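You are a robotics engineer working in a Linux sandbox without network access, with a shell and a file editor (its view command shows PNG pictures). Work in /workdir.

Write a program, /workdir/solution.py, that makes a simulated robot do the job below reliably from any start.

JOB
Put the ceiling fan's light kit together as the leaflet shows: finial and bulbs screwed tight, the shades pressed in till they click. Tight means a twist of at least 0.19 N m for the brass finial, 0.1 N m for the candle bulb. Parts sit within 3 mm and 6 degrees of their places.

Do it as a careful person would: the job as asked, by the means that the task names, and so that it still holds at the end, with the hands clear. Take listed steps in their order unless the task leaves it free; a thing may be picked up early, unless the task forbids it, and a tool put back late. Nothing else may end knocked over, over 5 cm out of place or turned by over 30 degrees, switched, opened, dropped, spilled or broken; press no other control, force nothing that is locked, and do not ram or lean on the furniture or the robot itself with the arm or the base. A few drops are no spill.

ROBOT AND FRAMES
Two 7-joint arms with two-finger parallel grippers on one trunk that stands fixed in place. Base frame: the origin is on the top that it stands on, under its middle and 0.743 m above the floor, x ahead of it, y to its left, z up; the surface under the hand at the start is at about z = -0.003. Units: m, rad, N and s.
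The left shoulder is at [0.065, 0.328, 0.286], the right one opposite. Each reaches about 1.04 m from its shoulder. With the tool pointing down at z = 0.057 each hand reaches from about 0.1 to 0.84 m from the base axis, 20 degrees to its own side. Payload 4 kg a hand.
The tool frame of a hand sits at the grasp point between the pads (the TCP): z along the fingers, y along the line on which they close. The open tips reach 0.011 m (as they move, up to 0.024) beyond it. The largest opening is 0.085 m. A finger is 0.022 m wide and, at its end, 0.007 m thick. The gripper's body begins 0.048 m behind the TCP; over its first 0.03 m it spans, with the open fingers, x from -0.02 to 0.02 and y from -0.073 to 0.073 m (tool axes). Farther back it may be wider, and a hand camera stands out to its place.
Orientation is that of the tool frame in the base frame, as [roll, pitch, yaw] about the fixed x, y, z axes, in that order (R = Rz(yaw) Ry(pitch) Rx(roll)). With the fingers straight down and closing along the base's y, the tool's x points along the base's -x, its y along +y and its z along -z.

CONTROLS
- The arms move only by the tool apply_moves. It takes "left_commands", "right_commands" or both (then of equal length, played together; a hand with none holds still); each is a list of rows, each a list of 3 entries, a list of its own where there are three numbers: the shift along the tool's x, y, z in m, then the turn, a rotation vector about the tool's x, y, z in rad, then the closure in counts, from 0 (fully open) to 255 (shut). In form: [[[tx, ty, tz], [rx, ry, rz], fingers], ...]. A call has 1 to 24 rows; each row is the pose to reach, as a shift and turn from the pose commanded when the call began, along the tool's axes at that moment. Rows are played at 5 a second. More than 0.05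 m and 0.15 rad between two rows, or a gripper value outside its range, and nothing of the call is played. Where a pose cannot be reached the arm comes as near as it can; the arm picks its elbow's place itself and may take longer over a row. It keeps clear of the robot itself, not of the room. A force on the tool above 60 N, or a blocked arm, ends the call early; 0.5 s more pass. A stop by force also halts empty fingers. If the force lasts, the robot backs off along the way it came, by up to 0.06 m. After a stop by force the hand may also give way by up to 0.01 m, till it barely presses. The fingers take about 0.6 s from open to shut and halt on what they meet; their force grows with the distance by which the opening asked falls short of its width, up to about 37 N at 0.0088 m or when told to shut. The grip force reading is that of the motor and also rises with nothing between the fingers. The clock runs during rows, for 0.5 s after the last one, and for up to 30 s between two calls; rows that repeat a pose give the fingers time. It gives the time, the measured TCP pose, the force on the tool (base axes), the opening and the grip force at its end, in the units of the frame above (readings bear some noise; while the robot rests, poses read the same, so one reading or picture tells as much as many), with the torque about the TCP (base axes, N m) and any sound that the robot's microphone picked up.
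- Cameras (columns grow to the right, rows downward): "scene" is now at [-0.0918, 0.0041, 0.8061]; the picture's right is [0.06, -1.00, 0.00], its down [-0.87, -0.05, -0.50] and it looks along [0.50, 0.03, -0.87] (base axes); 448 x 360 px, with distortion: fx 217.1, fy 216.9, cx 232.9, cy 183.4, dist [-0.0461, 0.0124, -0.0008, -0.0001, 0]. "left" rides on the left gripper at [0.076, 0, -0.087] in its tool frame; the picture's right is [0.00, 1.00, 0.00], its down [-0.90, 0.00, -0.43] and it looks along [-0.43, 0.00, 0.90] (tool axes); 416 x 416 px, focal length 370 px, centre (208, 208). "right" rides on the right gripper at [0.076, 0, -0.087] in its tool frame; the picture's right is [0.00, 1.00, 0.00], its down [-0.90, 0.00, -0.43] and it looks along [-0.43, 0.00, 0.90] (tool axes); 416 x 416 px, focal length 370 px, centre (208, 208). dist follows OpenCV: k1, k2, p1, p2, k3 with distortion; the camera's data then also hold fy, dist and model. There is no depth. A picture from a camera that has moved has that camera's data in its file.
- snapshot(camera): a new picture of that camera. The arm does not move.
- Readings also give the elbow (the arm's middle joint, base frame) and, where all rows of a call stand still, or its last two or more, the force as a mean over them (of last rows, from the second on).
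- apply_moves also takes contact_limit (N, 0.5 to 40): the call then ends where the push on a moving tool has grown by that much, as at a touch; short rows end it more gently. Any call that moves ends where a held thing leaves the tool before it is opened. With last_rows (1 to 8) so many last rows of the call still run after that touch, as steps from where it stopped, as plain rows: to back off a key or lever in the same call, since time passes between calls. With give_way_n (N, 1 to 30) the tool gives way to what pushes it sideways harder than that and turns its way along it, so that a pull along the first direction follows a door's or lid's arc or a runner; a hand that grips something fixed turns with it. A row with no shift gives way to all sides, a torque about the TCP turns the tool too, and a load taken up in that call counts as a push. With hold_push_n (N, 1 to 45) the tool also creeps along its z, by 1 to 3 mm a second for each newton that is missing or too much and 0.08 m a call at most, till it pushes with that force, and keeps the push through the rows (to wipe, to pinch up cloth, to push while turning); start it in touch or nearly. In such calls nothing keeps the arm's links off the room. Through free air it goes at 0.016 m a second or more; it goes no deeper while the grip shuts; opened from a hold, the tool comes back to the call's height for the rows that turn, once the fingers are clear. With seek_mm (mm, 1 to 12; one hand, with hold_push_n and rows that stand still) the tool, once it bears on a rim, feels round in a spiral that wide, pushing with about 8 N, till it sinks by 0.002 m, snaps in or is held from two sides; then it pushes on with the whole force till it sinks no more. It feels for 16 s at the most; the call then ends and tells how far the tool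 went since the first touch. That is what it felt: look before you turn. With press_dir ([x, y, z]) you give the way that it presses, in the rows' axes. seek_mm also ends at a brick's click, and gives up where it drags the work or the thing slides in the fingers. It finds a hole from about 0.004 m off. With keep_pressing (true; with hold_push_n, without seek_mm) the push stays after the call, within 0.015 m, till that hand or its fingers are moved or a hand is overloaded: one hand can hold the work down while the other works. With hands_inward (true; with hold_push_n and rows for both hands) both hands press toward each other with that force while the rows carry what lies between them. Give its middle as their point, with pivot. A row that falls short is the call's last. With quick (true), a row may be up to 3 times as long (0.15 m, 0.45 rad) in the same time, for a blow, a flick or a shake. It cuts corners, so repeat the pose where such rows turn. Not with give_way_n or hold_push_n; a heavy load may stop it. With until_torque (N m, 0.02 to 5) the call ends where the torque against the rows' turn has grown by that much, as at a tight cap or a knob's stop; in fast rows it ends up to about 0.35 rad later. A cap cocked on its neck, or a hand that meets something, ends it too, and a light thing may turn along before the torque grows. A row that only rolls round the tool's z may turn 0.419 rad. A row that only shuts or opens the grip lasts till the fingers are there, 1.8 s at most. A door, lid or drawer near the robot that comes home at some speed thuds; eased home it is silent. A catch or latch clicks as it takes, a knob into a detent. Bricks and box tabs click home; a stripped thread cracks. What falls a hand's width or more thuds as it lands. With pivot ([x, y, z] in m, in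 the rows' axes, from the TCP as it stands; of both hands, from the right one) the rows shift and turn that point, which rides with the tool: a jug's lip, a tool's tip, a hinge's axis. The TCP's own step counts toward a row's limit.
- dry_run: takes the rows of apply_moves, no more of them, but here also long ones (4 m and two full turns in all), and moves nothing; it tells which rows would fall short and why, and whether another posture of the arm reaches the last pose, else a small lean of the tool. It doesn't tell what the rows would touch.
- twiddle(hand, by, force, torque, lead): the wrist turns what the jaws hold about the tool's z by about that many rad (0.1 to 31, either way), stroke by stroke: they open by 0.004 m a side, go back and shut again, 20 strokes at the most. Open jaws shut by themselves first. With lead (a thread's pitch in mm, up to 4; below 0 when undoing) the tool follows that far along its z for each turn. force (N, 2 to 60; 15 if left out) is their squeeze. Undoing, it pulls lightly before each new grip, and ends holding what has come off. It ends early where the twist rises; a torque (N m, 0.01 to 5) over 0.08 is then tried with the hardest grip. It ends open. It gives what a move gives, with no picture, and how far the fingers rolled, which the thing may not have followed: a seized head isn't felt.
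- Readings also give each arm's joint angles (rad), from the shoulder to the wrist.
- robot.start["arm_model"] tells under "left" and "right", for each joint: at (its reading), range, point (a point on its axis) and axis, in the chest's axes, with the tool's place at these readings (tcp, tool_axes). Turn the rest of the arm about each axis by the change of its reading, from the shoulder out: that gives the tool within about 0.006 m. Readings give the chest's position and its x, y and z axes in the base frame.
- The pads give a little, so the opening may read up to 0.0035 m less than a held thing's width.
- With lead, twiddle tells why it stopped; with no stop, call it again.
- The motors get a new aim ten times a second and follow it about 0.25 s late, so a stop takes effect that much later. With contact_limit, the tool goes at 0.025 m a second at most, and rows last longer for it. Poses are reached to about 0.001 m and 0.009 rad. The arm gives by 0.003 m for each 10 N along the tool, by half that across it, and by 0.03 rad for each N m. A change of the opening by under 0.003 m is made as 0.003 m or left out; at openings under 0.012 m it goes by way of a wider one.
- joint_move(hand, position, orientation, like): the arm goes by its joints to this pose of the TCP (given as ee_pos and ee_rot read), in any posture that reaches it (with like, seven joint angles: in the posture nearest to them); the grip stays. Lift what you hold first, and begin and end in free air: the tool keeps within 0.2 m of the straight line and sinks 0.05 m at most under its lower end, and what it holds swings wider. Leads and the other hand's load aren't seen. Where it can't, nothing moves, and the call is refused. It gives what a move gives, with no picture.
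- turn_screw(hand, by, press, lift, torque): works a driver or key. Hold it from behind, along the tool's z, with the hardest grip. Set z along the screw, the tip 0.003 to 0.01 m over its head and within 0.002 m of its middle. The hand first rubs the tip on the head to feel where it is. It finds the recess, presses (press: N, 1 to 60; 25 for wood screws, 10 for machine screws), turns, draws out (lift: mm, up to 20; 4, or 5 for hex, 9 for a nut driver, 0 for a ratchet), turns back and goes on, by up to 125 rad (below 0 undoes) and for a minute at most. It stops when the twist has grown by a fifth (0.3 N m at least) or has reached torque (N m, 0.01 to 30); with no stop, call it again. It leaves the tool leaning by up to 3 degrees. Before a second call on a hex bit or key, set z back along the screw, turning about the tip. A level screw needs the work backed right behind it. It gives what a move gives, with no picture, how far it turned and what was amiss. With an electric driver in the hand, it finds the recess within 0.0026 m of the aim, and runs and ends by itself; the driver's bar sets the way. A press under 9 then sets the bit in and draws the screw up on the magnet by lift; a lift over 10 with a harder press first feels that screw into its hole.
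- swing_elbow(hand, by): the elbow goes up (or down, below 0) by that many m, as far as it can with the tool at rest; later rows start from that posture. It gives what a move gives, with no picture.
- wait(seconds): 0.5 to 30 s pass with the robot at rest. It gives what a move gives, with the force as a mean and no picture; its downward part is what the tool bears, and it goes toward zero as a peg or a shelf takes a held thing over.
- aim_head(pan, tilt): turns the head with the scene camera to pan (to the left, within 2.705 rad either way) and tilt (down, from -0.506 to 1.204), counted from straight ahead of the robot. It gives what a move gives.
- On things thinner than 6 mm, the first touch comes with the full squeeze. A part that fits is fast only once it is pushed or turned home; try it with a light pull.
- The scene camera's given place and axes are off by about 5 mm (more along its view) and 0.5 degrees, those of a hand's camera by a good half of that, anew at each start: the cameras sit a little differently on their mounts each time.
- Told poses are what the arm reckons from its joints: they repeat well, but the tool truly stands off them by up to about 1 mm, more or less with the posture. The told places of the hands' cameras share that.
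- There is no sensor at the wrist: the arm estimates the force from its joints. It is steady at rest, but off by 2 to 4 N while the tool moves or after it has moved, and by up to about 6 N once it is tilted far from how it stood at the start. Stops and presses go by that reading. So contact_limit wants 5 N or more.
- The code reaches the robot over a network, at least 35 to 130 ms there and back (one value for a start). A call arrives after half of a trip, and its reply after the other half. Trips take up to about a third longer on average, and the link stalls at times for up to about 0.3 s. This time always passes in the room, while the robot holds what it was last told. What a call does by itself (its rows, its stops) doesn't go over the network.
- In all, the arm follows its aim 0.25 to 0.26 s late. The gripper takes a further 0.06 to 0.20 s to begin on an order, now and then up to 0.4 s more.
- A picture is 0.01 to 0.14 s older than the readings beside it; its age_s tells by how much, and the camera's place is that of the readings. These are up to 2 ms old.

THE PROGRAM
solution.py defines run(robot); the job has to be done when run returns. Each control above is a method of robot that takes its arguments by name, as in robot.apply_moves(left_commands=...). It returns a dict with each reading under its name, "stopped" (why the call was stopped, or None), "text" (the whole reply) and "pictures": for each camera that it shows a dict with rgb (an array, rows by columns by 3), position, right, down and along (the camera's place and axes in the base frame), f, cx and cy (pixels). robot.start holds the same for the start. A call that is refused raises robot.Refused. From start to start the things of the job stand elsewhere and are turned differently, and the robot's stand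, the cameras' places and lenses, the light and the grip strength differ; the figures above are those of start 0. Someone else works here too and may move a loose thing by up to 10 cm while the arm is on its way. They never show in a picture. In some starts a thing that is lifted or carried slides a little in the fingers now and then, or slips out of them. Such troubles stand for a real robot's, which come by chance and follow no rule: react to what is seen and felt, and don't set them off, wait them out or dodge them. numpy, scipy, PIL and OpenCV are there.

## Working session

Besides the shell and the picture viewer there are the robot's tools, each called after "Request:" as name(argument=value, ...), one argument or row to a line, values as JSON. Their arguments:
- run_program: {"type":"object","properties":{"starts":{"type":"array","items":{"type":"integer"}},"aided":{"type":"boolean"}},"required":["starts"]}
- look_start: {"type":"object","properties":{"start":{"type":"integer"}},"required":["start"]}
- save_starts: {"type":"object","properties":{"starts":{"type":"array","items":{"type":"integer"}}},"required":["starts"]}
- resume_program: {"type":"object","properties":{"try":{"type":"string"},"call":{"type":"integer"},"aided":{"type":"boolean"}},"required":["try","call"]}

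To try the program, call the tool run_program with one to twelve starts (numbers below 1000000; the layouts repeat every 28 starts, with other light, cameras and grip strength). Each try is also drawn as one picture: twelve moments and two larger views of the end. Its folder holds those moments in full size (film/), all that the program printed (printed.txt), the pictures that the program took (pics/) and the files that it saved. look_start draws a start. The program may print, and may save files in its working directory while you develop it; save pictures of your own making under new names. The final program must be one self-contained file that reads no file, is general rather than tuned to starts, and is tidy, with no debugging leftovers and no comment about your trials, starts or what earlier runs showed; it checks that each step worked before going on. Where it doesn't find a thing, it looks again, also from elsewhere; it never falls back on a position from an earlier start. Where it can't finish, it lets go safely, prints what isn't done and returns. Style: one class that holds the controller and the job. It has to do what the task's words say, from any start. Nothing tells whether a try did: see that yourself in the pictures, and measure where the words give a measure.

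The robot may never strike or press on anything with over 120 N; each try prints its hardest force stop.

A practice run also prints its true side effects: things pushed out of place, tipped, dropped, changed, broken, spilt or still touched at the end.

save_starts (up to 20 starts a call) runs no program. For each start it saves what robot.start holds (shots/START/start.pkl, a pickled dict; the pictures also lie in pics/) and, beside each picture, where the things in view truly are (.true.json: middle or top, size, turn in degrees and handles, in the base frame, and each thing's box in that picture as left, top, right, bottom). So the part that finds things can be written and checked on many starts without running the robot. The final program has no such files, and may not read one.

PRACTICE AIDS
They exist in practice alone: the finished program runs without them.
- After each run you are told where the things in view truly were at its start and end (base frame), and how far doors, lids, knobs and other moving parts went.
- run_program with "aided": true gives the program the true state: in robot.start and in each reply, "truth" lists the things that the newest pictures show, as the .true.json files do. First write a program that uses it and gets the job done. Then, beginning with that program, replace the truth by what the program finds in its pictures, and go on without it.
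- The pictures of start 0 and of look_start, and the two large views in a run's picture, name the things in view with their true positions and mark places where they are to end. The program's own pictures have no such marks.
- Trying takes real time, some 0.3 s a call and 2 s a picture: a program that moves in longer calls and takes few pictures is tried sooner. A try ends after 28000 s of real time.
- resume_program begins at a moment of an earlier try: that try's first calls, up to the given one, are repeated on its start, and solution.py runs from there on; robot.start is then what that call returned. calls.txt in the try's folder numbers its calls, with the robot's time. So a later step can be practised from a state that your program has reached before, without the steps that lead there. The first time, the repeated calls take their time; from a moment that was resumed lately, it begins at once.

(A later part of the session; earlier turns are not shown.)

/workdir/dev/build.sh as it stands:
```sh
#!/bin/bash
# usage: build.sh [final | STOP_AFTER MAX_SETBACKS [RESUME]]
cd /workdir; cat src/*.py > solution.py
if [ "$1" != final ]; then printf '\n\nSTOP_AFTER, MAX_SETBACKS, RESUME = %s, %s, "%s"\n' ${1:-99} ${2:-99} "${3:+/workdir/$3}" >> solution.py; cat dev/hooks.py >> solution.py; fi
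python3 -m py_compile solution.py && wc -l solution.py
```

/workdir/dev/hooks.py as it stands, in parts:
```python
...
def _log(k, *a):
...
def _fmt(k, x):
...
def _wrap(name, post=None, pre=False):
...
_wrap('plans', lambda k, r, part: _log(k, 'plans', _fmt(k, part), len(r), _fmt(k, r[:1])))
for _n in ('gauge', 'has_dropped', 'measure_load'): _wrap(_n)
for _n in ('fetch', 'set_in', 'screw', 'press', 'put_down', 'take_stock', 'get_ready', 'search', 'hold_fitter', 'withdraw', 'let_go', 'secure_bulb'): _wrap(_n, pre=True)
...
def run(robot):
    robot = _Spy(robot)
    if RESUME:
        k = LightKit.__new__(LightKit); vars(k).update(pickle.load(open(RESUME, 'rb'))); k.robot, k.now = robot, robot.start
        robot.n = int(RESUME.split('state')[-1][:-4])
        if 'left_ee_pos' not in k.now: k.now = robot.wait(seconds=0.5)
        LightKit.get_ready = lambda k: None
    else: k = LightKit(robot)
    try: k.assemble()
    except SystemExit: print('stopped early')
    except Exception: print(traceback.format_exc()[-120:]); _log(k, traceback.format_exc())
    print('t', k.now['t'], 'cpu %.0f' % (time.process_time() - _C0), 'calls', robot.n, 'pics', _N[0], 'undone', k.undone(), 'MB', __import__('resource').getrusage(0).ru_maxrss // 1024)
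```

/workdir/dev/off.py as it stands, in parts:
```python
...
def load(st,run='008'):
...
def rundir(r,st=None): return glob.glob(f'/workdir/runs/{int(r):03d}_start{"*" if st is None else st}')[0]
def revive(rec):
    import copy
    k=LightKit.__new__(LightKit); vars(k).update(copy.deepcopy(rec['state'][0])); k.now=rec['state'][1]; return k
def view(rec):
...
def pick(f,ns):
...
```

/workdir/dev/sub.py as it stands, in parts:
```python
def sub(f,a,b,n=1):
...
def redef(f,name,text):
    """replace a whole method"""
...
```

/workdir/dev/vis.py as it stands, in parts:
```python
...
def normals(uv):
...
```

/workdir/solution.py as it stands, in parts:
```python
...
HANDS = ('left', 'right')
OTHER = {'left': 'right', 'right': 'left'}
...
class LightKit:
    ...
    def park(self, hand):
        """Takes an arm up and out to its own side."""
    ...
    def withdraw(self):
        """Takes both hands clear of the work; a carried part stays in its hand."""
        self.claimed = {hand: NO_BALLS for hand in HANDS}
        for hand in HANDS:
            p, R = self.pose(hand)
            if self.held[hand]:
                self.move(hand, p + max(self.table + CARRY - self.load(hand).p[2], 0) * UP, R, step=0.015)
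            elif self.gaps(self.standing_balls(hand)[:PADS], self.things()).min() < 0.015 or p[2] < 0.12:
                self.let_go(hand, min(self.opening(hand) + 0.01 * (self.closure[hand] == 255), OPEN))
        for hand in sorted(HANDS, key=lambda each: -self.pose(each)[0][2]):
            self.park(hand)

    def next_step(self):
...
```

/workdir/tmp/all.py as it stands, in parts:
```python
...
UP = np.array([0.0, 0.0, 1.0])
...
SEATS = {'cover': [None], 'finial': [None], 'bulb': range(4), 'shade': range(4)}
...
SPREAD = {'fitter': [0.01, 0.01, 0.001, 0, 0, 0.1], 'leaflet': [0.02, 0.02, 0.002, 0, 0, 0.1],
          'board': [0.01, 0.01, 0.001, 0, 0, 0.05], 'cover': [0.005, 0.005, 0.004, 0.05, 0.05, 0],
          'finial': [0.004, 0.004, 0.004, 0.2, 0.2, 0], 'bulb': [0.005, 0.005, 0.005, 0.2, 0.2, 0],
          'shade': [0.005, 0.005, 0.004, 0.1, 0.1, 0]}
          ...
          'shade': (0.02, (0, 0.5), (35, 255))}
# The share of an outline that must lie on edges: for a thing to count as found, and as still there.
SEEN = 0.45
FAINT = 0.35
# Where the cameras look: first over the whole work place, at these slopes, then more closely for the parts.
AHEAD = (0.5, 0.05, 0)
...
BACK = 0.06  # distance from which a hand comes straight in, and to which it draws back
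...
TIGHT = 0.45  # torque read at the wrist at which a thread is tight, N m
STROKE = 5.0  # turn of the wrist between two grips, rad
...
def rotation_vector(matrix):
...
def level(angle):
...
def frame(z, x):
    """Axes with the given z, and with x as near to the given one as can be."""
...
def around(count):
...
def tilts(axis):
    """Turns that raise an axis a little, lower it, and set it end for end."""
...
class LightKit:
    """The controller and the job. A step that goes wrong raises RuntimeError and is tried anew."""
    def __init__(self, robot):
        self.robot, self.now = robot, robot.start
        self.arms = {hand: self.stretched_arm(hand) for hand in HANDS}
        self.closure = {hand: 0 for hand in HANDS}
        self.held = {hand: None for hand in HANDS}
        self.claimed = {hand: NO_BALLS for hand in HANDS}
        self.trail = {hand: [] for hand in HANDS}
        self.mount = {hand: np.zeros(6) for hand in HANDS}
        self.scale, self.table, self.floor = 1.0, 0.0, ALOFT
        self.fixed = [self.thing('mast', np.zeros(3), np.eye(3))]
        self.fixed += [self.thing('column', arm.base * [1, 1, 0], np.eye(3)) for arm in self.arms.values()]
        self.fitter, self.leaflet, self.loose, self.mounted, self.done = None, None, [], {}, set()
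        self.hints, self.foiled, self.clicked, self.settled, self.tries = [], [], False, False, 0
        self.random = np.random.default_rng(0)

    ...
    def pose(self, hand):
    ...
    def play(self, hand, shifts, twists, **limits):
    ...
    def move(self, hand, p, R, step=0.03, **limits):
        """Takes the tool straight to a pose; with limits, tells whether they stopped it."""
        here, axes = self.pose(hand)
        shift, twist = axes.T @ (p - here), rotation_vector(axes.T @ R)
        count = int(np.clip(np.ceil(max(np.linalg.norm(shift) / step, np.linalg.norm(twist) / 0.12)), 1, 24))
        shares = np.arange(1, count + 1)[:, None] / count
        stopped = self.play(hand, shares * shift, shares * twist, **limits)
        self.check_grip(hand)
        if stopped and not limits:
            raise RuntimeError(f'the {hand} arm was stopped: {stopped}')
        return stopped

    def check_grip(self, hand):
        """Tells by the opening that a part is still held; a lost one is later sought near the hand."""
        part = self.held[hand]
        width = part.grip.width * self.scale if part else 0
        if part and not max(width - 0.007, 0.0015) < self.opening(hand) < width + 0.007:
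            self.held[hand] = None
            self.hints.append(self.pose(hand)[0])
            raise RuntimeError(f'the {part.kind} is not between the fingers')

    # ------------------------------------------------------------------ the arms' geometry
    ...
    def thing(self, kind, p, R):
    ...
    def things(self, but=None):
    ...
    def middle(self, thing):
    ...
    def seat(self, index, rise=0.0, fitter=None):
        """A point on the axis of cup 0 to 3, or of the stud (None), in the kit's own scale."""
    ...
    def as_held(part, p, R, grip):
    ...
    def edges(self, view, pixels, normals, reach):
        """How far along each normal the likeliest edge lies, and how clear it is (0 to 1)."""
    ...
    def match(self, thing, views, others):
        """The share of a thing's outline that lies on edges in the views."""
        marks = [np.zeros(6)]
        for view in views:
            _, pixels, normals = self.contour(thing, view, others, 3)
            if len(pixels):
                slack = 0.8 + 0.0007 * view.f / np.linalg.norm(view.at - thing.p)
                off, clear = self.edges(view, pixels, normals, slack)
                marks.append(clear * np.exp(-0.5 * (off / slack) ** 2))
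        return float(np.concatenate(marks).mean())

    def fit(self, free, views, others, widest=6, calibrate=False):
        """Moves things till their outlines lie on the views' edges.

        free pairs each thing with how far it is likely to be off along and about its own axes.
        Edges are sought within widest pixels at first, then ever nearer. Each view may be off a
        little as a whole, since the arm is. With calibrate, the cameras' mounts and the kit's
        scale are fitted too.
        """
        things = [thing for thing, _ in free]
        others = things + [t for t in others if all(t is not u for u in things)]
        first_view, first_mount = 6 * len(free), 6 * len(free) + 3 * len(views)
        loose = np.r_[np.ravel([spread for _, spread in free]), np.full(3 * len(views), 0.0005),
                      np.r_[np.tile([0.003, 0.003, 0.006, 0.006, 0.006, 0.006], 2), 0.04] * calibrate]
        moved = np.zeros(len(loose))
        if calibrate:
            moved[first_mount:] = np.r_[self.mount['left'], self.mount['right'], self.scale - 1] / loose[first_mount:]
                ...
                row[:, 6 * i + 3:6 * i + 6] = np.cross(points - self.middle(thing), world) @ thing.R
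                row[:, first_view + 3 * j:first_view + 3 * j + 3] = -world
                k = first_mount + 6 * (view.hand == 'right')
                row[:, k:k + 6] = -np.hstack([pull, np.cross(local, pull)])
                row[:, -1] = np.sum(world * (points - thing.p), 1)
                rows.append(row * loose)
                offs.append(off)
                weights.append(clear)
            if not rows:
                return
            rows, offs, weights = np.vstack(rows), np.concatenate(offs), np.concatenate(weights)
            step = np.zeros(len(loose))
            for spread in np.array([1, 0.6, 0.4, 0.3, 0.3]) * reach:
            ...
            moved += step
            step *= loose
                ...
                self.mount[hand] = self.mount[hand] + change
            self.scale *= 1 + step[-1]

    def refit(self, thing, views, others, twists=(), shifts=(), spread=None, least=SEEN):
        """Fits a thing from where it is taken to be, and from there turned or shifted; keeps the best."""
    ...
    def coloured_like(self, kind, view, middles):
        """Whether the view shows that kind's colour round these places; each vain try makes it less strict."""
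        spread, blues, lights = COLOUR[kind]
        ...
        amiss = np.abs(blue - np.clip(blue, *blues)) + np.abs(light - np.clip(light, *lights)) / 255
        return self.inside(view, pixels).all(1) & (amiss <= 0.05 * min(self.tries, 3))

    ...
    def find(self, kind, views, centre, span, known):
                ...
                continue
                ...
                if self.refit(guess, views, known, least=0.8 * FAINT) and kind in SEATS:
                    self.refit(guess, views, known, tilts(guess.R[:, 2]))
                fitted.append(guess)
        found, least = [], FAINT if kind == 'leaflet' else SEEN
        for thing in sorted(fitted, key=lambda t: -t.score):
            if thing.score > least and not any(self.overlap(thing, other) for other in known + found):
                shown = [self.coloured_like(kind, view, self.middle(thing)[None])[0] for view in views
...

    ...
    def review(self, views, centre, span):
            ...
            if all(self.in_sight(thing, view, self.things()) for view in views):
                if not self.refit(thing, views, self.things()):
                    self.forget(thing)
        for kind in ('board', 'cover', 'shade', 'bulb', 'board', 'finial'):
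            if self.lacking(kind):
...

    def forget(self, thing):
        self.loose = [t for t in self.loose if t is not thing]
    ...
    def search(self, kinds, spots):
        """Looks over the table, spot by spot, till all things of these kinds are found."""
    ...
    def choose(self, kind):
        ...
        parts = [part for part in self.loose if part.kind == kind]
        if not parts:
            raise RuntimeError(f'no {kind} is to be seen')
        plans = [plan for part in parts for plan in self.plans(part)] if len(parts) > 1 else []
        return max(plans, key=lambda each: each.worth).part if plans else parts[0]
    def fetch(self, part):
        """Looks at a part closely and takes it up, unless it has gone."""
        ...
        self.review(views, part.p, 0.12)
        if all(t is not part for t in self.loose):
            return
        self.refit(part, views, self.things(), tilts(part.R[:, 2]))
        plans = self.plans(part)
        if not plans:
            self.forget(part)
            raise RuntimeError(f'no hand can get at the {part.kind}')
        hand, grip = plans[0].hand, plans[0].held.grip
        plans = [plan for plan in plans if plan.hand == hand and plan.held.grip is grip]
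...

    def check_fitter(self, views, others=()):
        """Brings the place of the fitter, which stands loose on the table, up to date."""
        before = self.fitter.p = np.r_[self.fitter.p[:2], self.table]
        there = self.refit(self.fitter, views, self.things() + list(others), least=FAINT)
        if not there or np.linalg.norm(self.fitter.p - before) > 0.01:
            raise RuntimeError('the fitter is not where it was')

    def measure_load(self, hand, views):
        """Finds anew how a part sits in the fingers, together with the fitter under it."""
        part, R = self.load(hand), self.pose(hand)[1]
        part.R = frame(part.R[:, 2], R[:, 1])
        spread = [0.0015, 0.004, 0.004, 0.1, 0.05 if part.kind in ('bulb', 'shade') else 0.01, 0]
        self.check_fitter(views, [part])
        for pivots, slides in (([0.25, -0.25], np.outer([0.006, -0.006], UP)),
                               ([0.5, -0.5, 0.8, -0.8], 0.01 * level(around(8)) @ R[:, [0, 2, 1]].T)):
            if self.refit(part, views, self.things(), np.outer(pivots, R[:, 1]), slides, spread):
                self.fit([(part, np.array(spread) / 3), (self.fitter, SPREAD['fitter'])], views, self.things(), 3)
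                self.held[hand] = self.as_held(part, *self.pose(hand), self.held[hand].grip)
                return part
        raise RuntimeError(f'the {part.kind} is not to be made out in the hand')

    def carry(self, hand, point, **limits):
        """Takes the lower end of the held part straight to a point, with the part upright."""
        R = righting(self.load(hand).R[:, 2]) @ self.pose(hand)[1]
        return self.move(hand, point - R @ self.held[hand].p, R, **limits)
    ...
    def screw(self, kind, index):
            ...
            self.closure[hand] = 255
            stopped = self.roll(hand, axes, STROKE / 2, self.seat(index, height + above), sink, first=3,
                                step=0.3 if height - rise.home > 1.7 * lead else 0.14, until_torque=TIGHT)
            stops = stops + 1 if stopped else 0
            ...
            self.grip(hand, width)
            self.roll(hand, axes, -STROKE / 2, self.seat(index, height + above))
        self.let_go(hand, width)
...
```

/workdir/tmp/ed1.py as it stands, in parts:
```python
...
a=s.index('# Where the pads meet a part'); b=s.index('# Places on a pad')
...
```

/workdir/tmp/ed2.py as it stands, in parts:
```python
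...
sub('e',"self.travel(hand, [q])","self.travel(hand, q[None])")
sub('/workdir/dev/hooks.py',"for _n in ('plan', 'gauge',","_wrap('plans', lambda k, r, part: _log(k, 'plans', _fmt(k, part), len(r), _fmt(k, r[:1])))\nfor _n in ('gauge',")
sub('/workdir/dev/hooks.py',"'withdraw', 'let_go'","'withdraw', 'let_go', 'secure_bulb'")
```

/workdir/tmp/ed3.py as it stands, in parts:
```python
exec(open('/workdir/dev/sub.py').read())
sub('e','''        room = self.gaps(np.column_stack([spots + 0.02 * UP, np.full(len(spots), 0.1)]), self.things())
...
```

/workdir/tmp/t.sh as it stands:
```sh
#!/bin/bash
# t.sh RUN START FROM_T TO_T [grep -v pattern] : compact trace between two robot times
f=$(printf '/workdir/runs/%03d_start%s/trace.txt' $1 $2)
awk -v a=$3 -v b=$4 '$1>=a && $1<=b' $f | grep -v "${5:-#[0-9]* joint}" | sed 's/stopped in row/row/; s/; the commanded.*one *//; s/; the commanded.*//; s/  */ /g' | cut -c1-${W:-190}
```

```bash
cd /workdir && cat > tmp/e.py <<'EOF'
exec(open('dev/sub.py').read())
redef('e','roll','''
    def roll(self, hand, axes, angle, sink=0.0, step=0.41, first=1, **limits):
        """Rolls the tool about its z to that angle from the given axes, after some still rows, and sinks it."""
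        twist = angle - rotation_vector(axes.T @ self.pose(hand)[1])[2]
        count = int(np.ceil(abs(twist) / step + 1e-6))
        shares = np.r_[np.zeros(first), np.arange(1, count + 1) / count][:24, None]
        stopped = self.play(hand, shares * sink * UP, shares * twist * UP, **limits)
        if not stopped and shares[-1, 0] < 1:
            return self.roll(hand, axes, angle, (1 - shares[-1, 0]) * sink, step, **limits)
        return stopped
''')
sub('e','''STROKE / 2, self.seat(index, height + above), sink, first=3,
                                step=0.3 if height - rise.home > 1.7 * lead else 0.14, until_torque=TIGHT)''','''STROKE / 2, sink, first=3, until_torque=TIGHT,
                                step=0.3 if height - rise.home > 1.7 * lead else 0.14)''')
sub('e','-STROKE / 2, self.seat(index, height + above))','-STROKE / 2)')
EOF
python3 tmp/e.py; dev/build.sh 2 0 runs/046_start69/state116.pkl
cat > tmp/scr.py <<'EOF'
# lateral wander and force while screwing
import re,sys,glob,numpy as np
for d in sorted(glob.glob('/workdir/runs/%s_start*'%sys.argv[1])):
    out=[]
    for blk in open(d+'/trace.txt').read().split('>screw')[1:]:
        if not re.search(r'hold_fitter.*-> ',blk.split('>let_go')[0]): continue
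        blk=re.split(r'hold_fitter.*-> ',blk)[1].split('>let_go')[0]
        A=np.array([eval(a)+eval(b) for a,b in re.findall(r'apply . (\[.*?\])\s+F(\[.*?\])',blk)])[1:]
        out.append('%d:%.0fmm/%.0fN'%(len(A),1e3*np.linalg.norm(A[:,:2]-A[0,:2],axis=1).max(),np.linalg.norm(A[:,3:5],axis=1).max()))
    print(d[-7:],*out)
EOF
python3 tmp/scr.py 046
```

```text
1448 solution.py
start29 26:1mm/5N 11:1mm/2N 11:2mm/2N 11:2mm/4N 11:1mm/4N
start32 30:2mm/3N 11:2mm/4N 11:2mm/3N 11:2mm/4N 11:2mm/3N
start35 31:2mm/3N 11:1mm/3N 11:1mm/4N 11:2mm/2N 11:2mm/3N
start42
start43 27:1mm/3N 11:1mm/2N 11:1mm/2N 11:3mm/3N 11:2mm/2N
start44 23:1mm/4N 11:1mm/3N 11:1mm/3N 11:2mm/2N 11:1mm/2N
start61 30:2mm/5N 11:2mm/4N 11:2mm/4N 11:2mm/3N 11:2mm/4N
start64 26:2mm/3N 11:1mm/3N 11:2mm/2N 11:2mm/3N 11:2mm/4N
start65 27:2mm/3N 12:1mm/3N 12:2mm/3N 12:2mm/3N 12:2mm/3N
start69 50:7mm/10N 13:3mm/3N 11:1mm/2N 11:2mm/2N 11:2mm/2N 11:2mm/2N
start86 30:2mm/3N 12:2mm/2N 12:2mm/3N 12:2mm/3N 12:1mm/3N
```

Request:
resume_program(
  try="046_start69",
  call=116,
)

```text
start 69: the program ran to its end; ended at 471 s after 45 calls; force stops 0; side effects: none; picture: runs/048_start69/film.png
truly, at the start (base frame, m): fan light fitter middle [0.497, -0.001, 0.037], turned 89.0 degrees; brass centre cover middle [0.277, 0.288, 0.011], turned 176.0 degrees; brass finial middle [0.188, 0.294, 0.018], turned 176.0 degrees; candle bulb middle [0.272, 0.219, 0.046], turned 176.0 degrees; candle bulb middle [0.197, 0.113, 0.016], turned 52.0 degrees; candle bulb middle [0.213, 0.188, 0.016], turned 76.0 degrees; candle bulb middle [0.149, 0.154, 0.016], turned -75.0 degrees; amber tulip shade middle [0.85, 0.21, 0.043], turned -19.0 degrees; amber tulip shade middle [0.685, 0.233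, 0.043], turned 175.0 degrees; amber tulip shade middle [0.807, 0.09, 0.043], turned 175.0 degrees; amber tulip shade middle [0.684, 0.12, 0.043], turned 91.0 degrees; fan light leaflet middle [0.405, -0.236, 0.125], turned 170.0 degrees; bulb board middle [0.233, 0.206, 0.005], turned 176.0 degrees; shade board middle [0.746, 0.161, -0.004], turned 175.0 degrees
truly, at the end (base frame, m): fan light fitter middle [0.491, -0.003, 0.037], turned 83.0 degrees; brass centre cover middle [0.491, -0.003, 0.055], turned 131.0 degrees; brass finial middle [0.491, -0.003, 0.086], turned 113.0 degrees; candle bulb middle [0.272, 0.219, 0.046], turned 176.0 degrees; candle bulb middle [0.197, 0.113, 0.016], turned 52.0 degrees; candle bulb middle [0.213, 0.188, 0.016], turned 76.0 degrees; candle bulb middle [0.149, 0.154, 0.016], turned -75.0 degrees; amber tulip shade middle [0.85, 0.21, 0.043], turned -19.0 degrees; amber tulip shade middle [0.685, 0.233, 0.043], turned 175.0 degrees; amber tulip shade middle [0.807, 0.09, 0.043], turned 175.0 degrees; amber tulip shade middle [0.684, 0.12, 0.043], turned 91.0 degrees; bulb board middle [0.233, 0.206, 0.005], turned 176.0 degrees; fan light leaflet middle [0.405, -0.236, 0.125], turned 170.0 degrees; shade board middle [0.746, 0.161, -0.004], turned 175.0 degrees
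stopped early
t 470.4 cpu 2 calls 161 pics 4 undone ['bulb', 'bulb', 'bulb', 'bulb', 'shade', 'shade', 'shade', 'shade'] MB 170
```

```bash
cd /workdir && W=120 tmp/t.sh 48 69 349 570 "joint\|off" | head -48
```

```text
 349.3 1 hold_fitter None [0.4968 0.0001 0.1068] 0.0408 -> left
 349.3 1 snap left v1 [0.474 0.072 0.254] [ 0.12 -0.41 -0.9 ]
 349.3 1 refit <fitter [0.4954 0.0002 0.0434] [0.74 0.68 0. ] 0.77> [v1] True
 350.6 1 #128 apply l [0.4964, 0.0002, 0.1392] F[0.2, 1.3, 0.1] M-0.1 w0.0408 rows1 
 352.6 1 #129 apply l [0.495, 0.0005, 0.1059] F[0.7, 0.4, -0.1] M-0.02 w0.0408 rows7 
 359.0 1 #130 apply l [0.4948, -0.0003, 0.1049] F[-0.5, -1.2, -0.6] M-0.06 w0.0273 rows20 
 360.2 1 #131 apply l [0.495, 0.0007, 0.1053] F[1.7, 0.1, -0.5] M-0.1 w0.0411 rows2 
 365.2 1 #132 apply l [0.495, 0.001, 0.1057] F[0.1, 0.8, 1.0] M-0.16 w0.0411 rows14 
 370.9 1 #133 apply l [0.4938, -0.0005, 0.1046] F[-4.2, -0.2, -0.3] M-0.08 w0.0273 rows20 
 372.9 1 #134 apply l [0.4935, -0.0006, 0.1044] F[-0.5, 1.2, -0.5] M-0.02 w0.0411 rows2 
 378.0 1 #135 apply l [0.4949, 0.0004, 0.1044] F[1.2, 0.8, -1.1] M-0.13 w0.0411 rows14 
 383.6 1 #136 apply l [0.493, -0.0008, 0.103] F[-3.6, -0.5, -1.7] M-0.09 w0.0273 rows20 
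 385.6 1 #137 apply l [0.493, -0.0012, 0.1031] F[1.5, 1.2, -2.3] M-0.09 w0.0408 rows2 
 390.7 1 #138 apply l [0.4951, 0.0006, 0.1031] F[2.6, 0.0, 0.3] M-0.16 w0.0408 rows14 
 398.1 1 #139 apply l [0.4919, -0.0012, 0.1015] F[-4.3, -1.9, -0.3] M-0.06 w0.0267 rows20 
 400.1 1 #140 apply l [0.4916, -0.0015, 0.1012] F[1.0, -0.8, -1.1] M0.01 w0.0408 rows2 
 405.2 1 #141 apply l [0.4951, -0.0, 0.1014] F[1.2, -0.2, -1.6] M-0.04 w0.0408 rows14 
 411.3 1 #142 apply l [0.4914, -0.0019, 0.1007] F[-6.7, -1.8, -0.4] M-0.11 w0.0273 rows20 
 413.4 1 #143 apply l [0.4903, -0.0021, 0.1001] F[0.2, -0.2, -1.3] M-0.11 w0.0408 rows2 
 418.4 1 #144 apply l [0.4948, 0.0001, 0.1001] F[1.6, 0.5, -0.6] M-0.16 w0.0408 rows14 
 424.8 1 #145 apply l [0.4912, -0.0015, 0.0993] F[-4.9, -0.2, 1.0] M-0.2 w0.0273 rows20 
 427.0 1 #146 apply l [0.4904, -0.0022, 0.099] F[0.3, 1.2, 1.0] M-0.25 w0.0411 rows2 
 432.1 1 #147 apply l [0.4949, 0.0004, 0.0995] F[0.3, 0.6, -1.1] M-0.15 w0.0411 rows14 
 438.0 1 #148 apply l [0.4921, -0.0014, 0.0982] F[2.9, 1.9, -0.3] M-0.42 w0.0273 rows20 row 20 (left hand): the torque g
 439.2 1 #149 apply l [0.4913, -0.0018, 0.0992] F[1.3, 1.0, -0.2] M-0.15 w0.0408 rows2 
 444.0 1 #150 apply l [0.4916, -0.0014, 0.0989] F[2.5, -1.0, -0.1] M-0.1 w0.0408 rows13 
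 445.9 1 #151 apply l [0.4914, -0.0016, 0.0987] F[0.0, 0.6, -0.4] M-0.33 w0.0273 rows24 row 5 (left hand): the torque gr
 445.9 1 >let_go left 0.0408
 447.1 1 #152 apply l [0.4915, -0.0016, 0.0985] F[0.1, 0.6, -0.3] M-0.18 w0.0405 rows2 
 448.7 1 #153 apply l [0.4919, -0.0015, 0.1591] F[2.2, 1.1, -1.3] M-0.16 w0.0405 rows5 
 448.7 1 >let_go right 0.0675
 449.8 1 #154 apply r [0.4224, 0.0754, 0.0514] F[0.0, -0.5, 0.6] M0.02 w0.0681 rows2 
 451.4 1 #155 apply r [0.3793, 0.0735, 0.0936] F[0.7, 0.3, -0.1] M0.09 w0.0681 rows5 
 462.4 1 #158 apply r [0.4058, 0.0001, 0.1564] F[0.7, 0.5, -0.5] M0.02 w0.0852 rows2 
 462.4 1 snap right v2 [ 0.316 -0.058 0.201] [ 0.81 0.27 -0.53]
 470.4 2 snap right v3 [0.43 0.201 0.151] [ 0.3 -0.91 -0.3 ]
 470.4 2 refit <fitter [ 0.4914 -0.0031 0.0433] [0.79 0.62 0. ] 0.62> [v2 v3] True
 470.4 2 gauge <finial [ 0.4915 -0.0025 0.0848] [-0. 0. 1.] 0.56> None [v2 v3] -> True
 470.4 2 STEP at call 161 scale 1.058 table -0.0068
```

```bash
cd /workdir && cat > tmp/e.py <<'EOF'
exec(open('dev/sub.py').read())
# match counts each spot of the picture once
sub('c','''                slack = 0.8 + 0.0007 * view.f / np.linalg.norm(view.at - thing.p)
                off, clear = self.edges(view, pixels, normals, slack)
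''','''                once = np.unique(np.round(pixels / 2.5), axis=0, return_index=True)[1]
                slack = 0.8 + 0.0007 * view.f / np.linalg.norm(view.at - thing.p)
                off, clear = self.edges(view, pixels[once], normals[once], slack)
''')
sub('c','''Each view may be off a
        little as a whole, since the arm is. With calibrate, the cameras' mounts and the kit's
        scale are fitted too.
''','''Each view may be off a
        little as a whole, since the arm is: the views are given back trued. With calibrate, the
        cameras' mounts and the kit's scale are fitted too.
''')
sub('c','''            if not rows:
                return
''','''            if not rows:
                break
''')
sub('c','''            self.scale *= 1 + step[-1]
''','''            self.scale *= 1 + step[-1]
        return views
''')
redef('e','check_fitter','''
    def check_fitter(self, views, others=()):
        """Brings the place of the fitter, which stands loose, up to date; gives the views trued on it."""
        fitter = self.thing('fitter', np.r_[self.fitter.p[:2], self.table], self.fitter.R)
        others = self.things(self.fitter) + list(others)
        views = self.fit([(fitter, SPREAD['fitter'])], views, others, 10)
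        fitter.score = self.match(fitter, views, others)
        if fitter.score < FAINT or np.linalg.norm(fitter.p - self.fitter.p) > 0.015:
            raise RuntimeError('the fitter is not where it was')
        self.fitter = fitter
        return views
''')
sub('e','''        self.check_fitter(views, [part])
        for pivots''','''        views = self.check_fitter(views, [part])
        for pivots''')
sub('e','''            self.check_fitter(views, [part])
            trials''','''            views = self.check_fitter(views, [part])
            trials''')
sub('dev/hooks.py',"for _n in ('gauge',","_wrap('check_fitter', lambda k, r, views, *a: _log(k, 'fitter', _fmt(k, k.fitter), _fmt(k, views), *[np.round((b.at - a.at) * 1e3, 1) for a, b in zip(views, r)]))\nfor _n in ('gauge',")
EOF
python3 tmp/e.py
cat > tmp/ml2.py <<'EOF'
exec(open('/workdir/dev/off.py').read())
import re
for st in sys.argv[2:]:
    d=rundir(sys.argv[1],st); L=open(d+'/trace.txt').read().splitlines(); C=[]
    for i,l in enumerate(L):
        if 'measure_load' in l:
            ns=[int(x) for x in re.findall(r'v(\d+)',L[i-1])]; m=re.search(r'-> <\w+ \[(.*?)\].* (0\.\d+)>',l); C.append((ns,m))
    S=pick(d+'/views.pkl',[n for c in C for n in c[0]]); out=[]
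    for ns,m in C:
        k=revive(S[ns[2]]); V=[view(S[n]) for n in ns]
        try:
            p0=k.load(V[2].hand).p; part=k.measure_load(V[2].hand,V)
            out.append('%s%s>%.0f'%(part.kind[0],m.group(2)[2:] if m else '--',100*part.score)+('(%.1f)'%(1e3*np.linalg.norm(k.middle(part)-np.array(m.group(1).split(),float))) if m else '[%.0f]'%(1e3*np.linalg.norm(part.p-p0)))+'f%.0f'%(100*k.fitter.score))
        except RuntimeError as e: out.append('FAIL%d'%ns[2])
    print(st,*out,flush=True)
EOF
(python3 tmp/ml2.py 46 43 32 > tmp/o1.txt 2>&1 &); python3 tmp/ml2.py 46 64 35 29 86; cat tmp/o1.txt
```

```text
64 c66>67(0.9)f70 f63>69(0.1)f69 b73>75(0.1)f72 b71>73(0.4)f59 b68>68(0.3)f65 b73>74(0.1)f69 s63>66(0.1)f70 s72>72(0.1)f70 s52>72(0.9)f73 s73>75(0.1)f71
35 c63>65(0.1)f69 c64>67(0.1)f69 f66>65(0.0)f66 b64>64(0.1)f63 b63>64(1.2)f61 b66>63(0.2)f64 b64>63(0.1)f63 s76>75(0.1)f67 s70>73(0.1)f66 s64>67(0.1)f65 s69>68(0.0)f65
29 c65>67(0.1)f69 f72>74(0.3)f66 b64>69(0.2)f67 b66>70(0.2)f70 b68>69(0.3)f63 b71>71(0.2)f67 s67>69(0.1)f71 s68>74(0.1)f71 s65>66(0.1)f69 s73>76(0.1)f71
86 c66>69(0.1)f72 f72>73(0.1)f70 b66>69(0.1)f65 b71>71(0.1)f68 b70>73(0.4)f67 b69>69(0.0)f66 s65>66(0.1)f69 s73>73(0.0)f70 s72>72(0.1)f69 s69>72(0.0)f68
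43 c62>66(0.3)f69 c61>68(0.4)f70 c64>68(0.8)f69 f61>68(0.1)f66 b63>68(0.3)f63 b-->66[7]f59 b-->47[1]f58 b50>69(1.5)f60 b-->61[2]f62 b-->56[2]f61 b-->59[3]f62 b-->48[14]f58 b45>54(1.3)f58 b61>62(0.1)f61 s58>74(1.6)f61 s62>66(0.4)f60 s63>65(0.3)f63 s49>67(0.2)f61
32 c60>68(0.0)f68 f65>73(0.2)f67 b63>68(0.4)f67 b72>75(0.1)f68 b64>65(0.8)f63 b60>69(0.3)f69 s64>68(0.1)f68 s65>65(0.1)f71 s75>76(0.2)f70 s70>72(0.1)f70
```

```bash
cd /workdir && cat > tmp/e.py <<'EOF'
exec(open('dev/sub.py').read())
sub('e','self.fitter.p) > 0.015:','self.fitter.p) > 0.01:')
redef('e','measure_load','''
    def measure_load(self, hand, views):
        """Finds anew how a part sits in the fingers, where it may have slid or swung, and the fitter under it."""
        part, R = self.load(hand), self.pose(hand)[1]
        part.R = frame(part.R[:, 2], R[:, 1])
        spread = np.array([0.0015, 0.004, 0.004, 0.1, 0.05 if part.kind in ('bulb', 'shade') else 0.01, 0])
        views = self.check_fitter(views, [part])
        for swings, slide in (([0.25, -0.25], 0.005), ([0.5, -0.5, 0.8, -0.8], 0.011), ([0.15, -0.15], 0.004)):
            if part.score < SURE:
                self.refit(part, views, self.things(), np.outer(swings, R[:, 1]),
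                           slide * level(around(7)) @ R[:, [0, 2, 1]].T, spread, FAINT)
        if part.score < SEEN:
            raise RuntimeError(f'the {part.kind} is not to be made out in the hand')
        self.fit([(part, spread / 3), (self.fitter, SPREAD['fitter'])], views, self.things(), 3)
        self.held[hand] = self.as_held(part, *self.pose(hand), self.held[hand].grip)
        return part
''')
sub('a','''# The share of an outline that must lie on edges: for a thing to count as found, and as still there.
SEEN = 0.45
FAINT = 0.35
''','''# The share of an outline that must lie on edges: for a fit to need no bettering, for a thing
# to count as found, and for one to count as still there.
SURE, SEEN, FAINT = 0.62, 0.45, 0.35
''')
sub('a','''        self.hints, self.foiled, self.clicked, self.settled, self.tries = [], [], False, False, 0
''','''        self.hints = []  # where things were last seen before they went missing
        self.phantoms = []  # where a closer look did not bear a thing out
        self.foiled = []  # where, and from which side, the fingers did not get round a part
        self.clicked, self.settled = False, False
        self.tries, self.vain_searches = 0, 0
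''')
sub('d','each vain try makes it less strict','vain searches make it less strict')
sub('d','amiss <= 0.05 * min(self.tries, 3)','amiss <= 0.05 * self.vain_searches')
sub('d','''        found, least = [], FAINT if kind == 'leaflet' else SEEN
        for thing in sorted(fitted, key=lambda t: -t.score):
            if thing.score > least and not''','''        found, least = [], FAINT if kind == 'leaflet' else SEEN - 0.03 * self.vain_searches
        for thing in sorted(fitted, key=lambda t: -t.score):
            doubts = sum(np.linalg.norm(self.middle(thing) - p) < 0.015 for p in self.phantoms)
            if thing.score > least + 0.06 * doubts and not''')
sub('d',"self.refit(guess, views, known, tilts(guess.R[:, 2]))","self.refit(guess, views, known, tilts(guess.R[:, 2]), least=FAINT)")
sub('d','''                if not self.refit(thing, views, self.things()):
                    self.forget(thing)
''','''                self.confirm(thing, views)
''')
sub('d','''    def forget(self, thing):''','''    def confirm(self, thing, views, twists=()):
        """Fits a loose thing to new views and tells whether it is there; if not, it is struck off."""
        there = self.refit(thing, views, self.things(), twists)
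        if not there:
            self.forget(thing)
            self.phantoms.append(self.middle(thing))
        return there

    def forget(self, thing):''')
sub('e','''        if not parts:
            raise''','''        if not parts:
            self.vain_searches = min(self.vain_searches + 1, 3)
            raise''')
sub('e','''        if all(t is not part for t in self.loose):
            return
        self.refit(part, views, self.things(), tilts(part.R[:, 2]))
        plans = self.plans(part)
        if not plans:
            self.forget(part)
            raise RuntimeError(f'no hand can get at the {part.kind}')
''','''        if all(t is not part for t in self.loose) or not self.confirm(part, views, tilts(part.R[:, 2])):
            return
        plans = self.plans(part)
        if not plans:
            self.make_room(part)
            return
''')
sub('e','''        self.check_grip(hand)
        self.move(hand, self.pose(hand)[0] + 0.06 * UP, R, step=0.012)
''','''        self.check_grip(hand)
        self.vain_searches = 0
        self.move(hand, self.pose(hand)[0] + BACK * UP, R, step=0.012)

    def make_room(self, part):
        """Takes up the nearest neighbour of a part that no hand can get at."""
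        def distance(other):
            return np.linalg.norm(self.middle(other) - self.middle(part))
        near = [t for t in self.loose if t is not part and t.kind in SEATS and distance(t) < 0.12 and self.plans(t)]
        if not near:
            self.forget(part)
            raise RuntimeError(f'no hand can get at the {part.kind}')
        self.fetch(min(near, key=distance))
''')
EOF
python3 tmp/e.py; (python3 tmp/ml2.py 46 43 > tmp/o1.txt 2>&1 &); python3 tmp/ml2.py 46 35 32; sleep 15; cat tmp/o1.txt
```

```text
Traceback (most recent call last):
  File "/workdir/tmp/ml2.py", line 12, in <module>
    p0=k.load(V[2].hand).p; part=k.measure_load(V[2].hand,V)
                                 ~~~~~~~~~~~~~~^^^^^^^^^^^^^
  File "/workdir/tmp/all.py", line 1108, in measure_load
    self.refit(part, views, self.things(), np.outer(swings, R[:, 1]),
    ~~~~~~~~~~^^^^^^^^^^^^^^^^^^^^^^^^^^^^^^^^^^^^^^^^^^^^^^^^^^^^^^^
  File "/workdir/tmp/all.py", line 697, in refit
    self.fit([(trial, spread or SPREAD[thing.kind])], views, others,
                      ^^^^^^^^^^^^^^^^^^^^^^^^^^^^
ValueError: The truth value of an array with more than one element is ambiguous. Use a.any() or a.all()Traceback (most recent call last):
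  File "/workdir/tmp/ml2.py", line 12, in <module>
    p0=k.load(V[2].hand).p; part=k.measure_load(V[2].hand,V)
                                 ~~~~~~~~~~~~~~^^^^^^^^^^^^^
  File "/workdir/tmp/all.py", line 1108, in measure_load
    self.refit(part, views, self.things(), np.outer(swings, R[:, 1]),
    ~~~~~~~~~~^^^^^^^^^^^^^^^^^^^^^^^^^^^^^^^^^^^^^^^^^^^^^^^^^^^^^^^
               slide * level(around(7)) @ R[:, [0, 2, 1]].T, spread, FAINT)
               ^^^^^^^^^^^^^^^^^^^^^^^^^^^^^^^^^^^^^^^^^^^^^^^^^^^^^^^^^^^^
  File "/workdir/tmp/all.py", line 697, in refit
    self.fit([(trial, spread or SPREAD[thing.kind])], views, others,
                      ^^^^^^^^^^^^^^^^^^^^^^^^^^^^
ValueError: The truth value of an array with more than one element is ambiguous. Use a.any() or a.all()
```

```bash
cd /workdir && cat > tmp/e.py <<'EOF'
exec(open('dev/sub.py').read())
sub('e',"spread = np.array([0.0015, 0.004, 0.004, 0.1, 0.05 if part.kind in ('bulb', 'shade') else 0.01, 0])","spread = [0.0015, 0.004, 0.004, 0.1, 0.05 if part.kind in ('bulb', 'shade') else 0.01, 0]")
sub('e','(part, spread / 3)','(part, np.divide(spread, 3))')
sub('e','self.vain_searches = min(self.vain_searches + 1, 3)','self.vain_searches, self.phantoms = min(self.vain_searches + 1, 3), []')
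sub('dev/off.py',"k=LightKit.__new__(LightKit); vars(k).update(copy","k=LightKit.__new__(LightKit); k.phantoms=[]; k.vain_searches=0; k.foiled=[]; vars(k).update(copy")
sub('dev/hooks.py',"k = LightKit.__new__(LightKit); vars(k)","k = LightKit.__new__(LightKit); k.phantoms = []; k.vain_searches = 0; vars(k)")
EOF
python3 tmp/e.py; (python3 tmp/ml2.py 46 43 > tmp/o1.txt 2>&1 &); python3 tmp/ml2.py 46 35 32; sleep 15; cat tmp/o1.txt;  sed -n '700,737p' runs/046_start69/trace.txt | sed 's/  */ /g; s/stopped in row/row/; s/; the commanded.*//' | cut -c1-150 | tail -14
```

```text
35 c63>65(0.1)f69 c64>67(0.1)f69 f66>65(0.1)f66 b64>64(0.1)f63 b63>64(1.2)f61 b66>63(0.2)f64 b64>64(0.1)f63 s76>75(0.1)f67 s70>73(0.1)f66 s64>70(0.2)f65 s69>69(0.0)f65
32 c60>69(0.1)f68 f65>73(0.2)f67 b63>68(0.5)f67 b72>75(0.1)f68 b64>66(0.7)f63 b60>68(0.4)f69 s64>68(0.1)f68 s65>65(0.0)f71 s75>76(0.2)f70 s70>72(0.1)f70
43 c62>66(0.3)f69 c61>68(0.4)f70 c64>68(0.3)f69 f61>68(0.1)f66 b63>68(0.3)f63 b-->67[5]f59 b-->66[5]f58 b50>70(1.5)f60 b-->60[2]f62 b-->54[2]f61 b-->59[3]f62 b-->52[17]f58 b45>55(3.0)f58 b61>63(0.1)f61 s58>74(1.6)f61 s62>66(0.4)f60 s63>65(0.3)f63 s49>68(0.3)f61
1314.5 97 >let_go right 0.0449
1316.6 97 #473 apply r [0.3912, -0.0398, 0.1028] F[1.1, -2.1, 0.8] M0.06 w0.0453 rows2 
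1318.0 97 #474 apply r [0.3623, 0.0092, 0.1183] F[1.4, -2.3, 0.8] M0.06 w0.0453 rows4 
1318.0 97 off [-0.1 -0.6 -2.2]
1318.0 97 snap left v90 [ 0.4 -0.152 0.433] [-0. 0.27 -0.96]
1318.0 97 refit <fitter [ 0.485 -0.0031 0.0435] [0.83 0.55 0. ] 0.71> [v90] True
1318.0 97 gauge <bulb [ 0.4019 -0.0584 0.0981] [-0. 0.01 1. ] 0.82> 2 [v90] -> True
1318.0 97 has_dropped <bulb [ 0.4019 -0.0584 0.0981] [-0. 0.01 1. ] 0.82> 2 -> True
1318.0 97 STEP at call 475 scale 1.058 table -0.0068
1318.0 97 >screw bulb 2
1318.0 97 >hold_fitter 2 [ 0.4018 -0.0581 0.1176] 0.0474
1318.0 103 !hold_fitter RuntimeError('there is no clear way for the right arm')
1318.0 103 !screw RuntimeError('there is no clear way for the right arm')
1318.0 103 >take_stock
```

```bash
cd /workdir && cat > tmp/e.py <<'EOF'
exec(open('dev/sub.py').read())
sub('e','''        for hand in sorted(HANDS, key=lambda each: -self.pose(each)[0][2]):
            self.park(hand)
''','''        upper = max(HANDS, key=lambda each: self.pose(each)[0][2])
        with contextlib.suppress(RuntimeError):  # where its way is barred, the other arm goes first
            self.park(upper)
        self.park(OTHER[upper])
        self.park(upper)
''')
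EOF
python3 tmp/e.py
dev/build.sh final; cp solution.py bak/v049.py; dev/build.sh 99 14
```

```text
1384 solution.py
1483 solution.py
```

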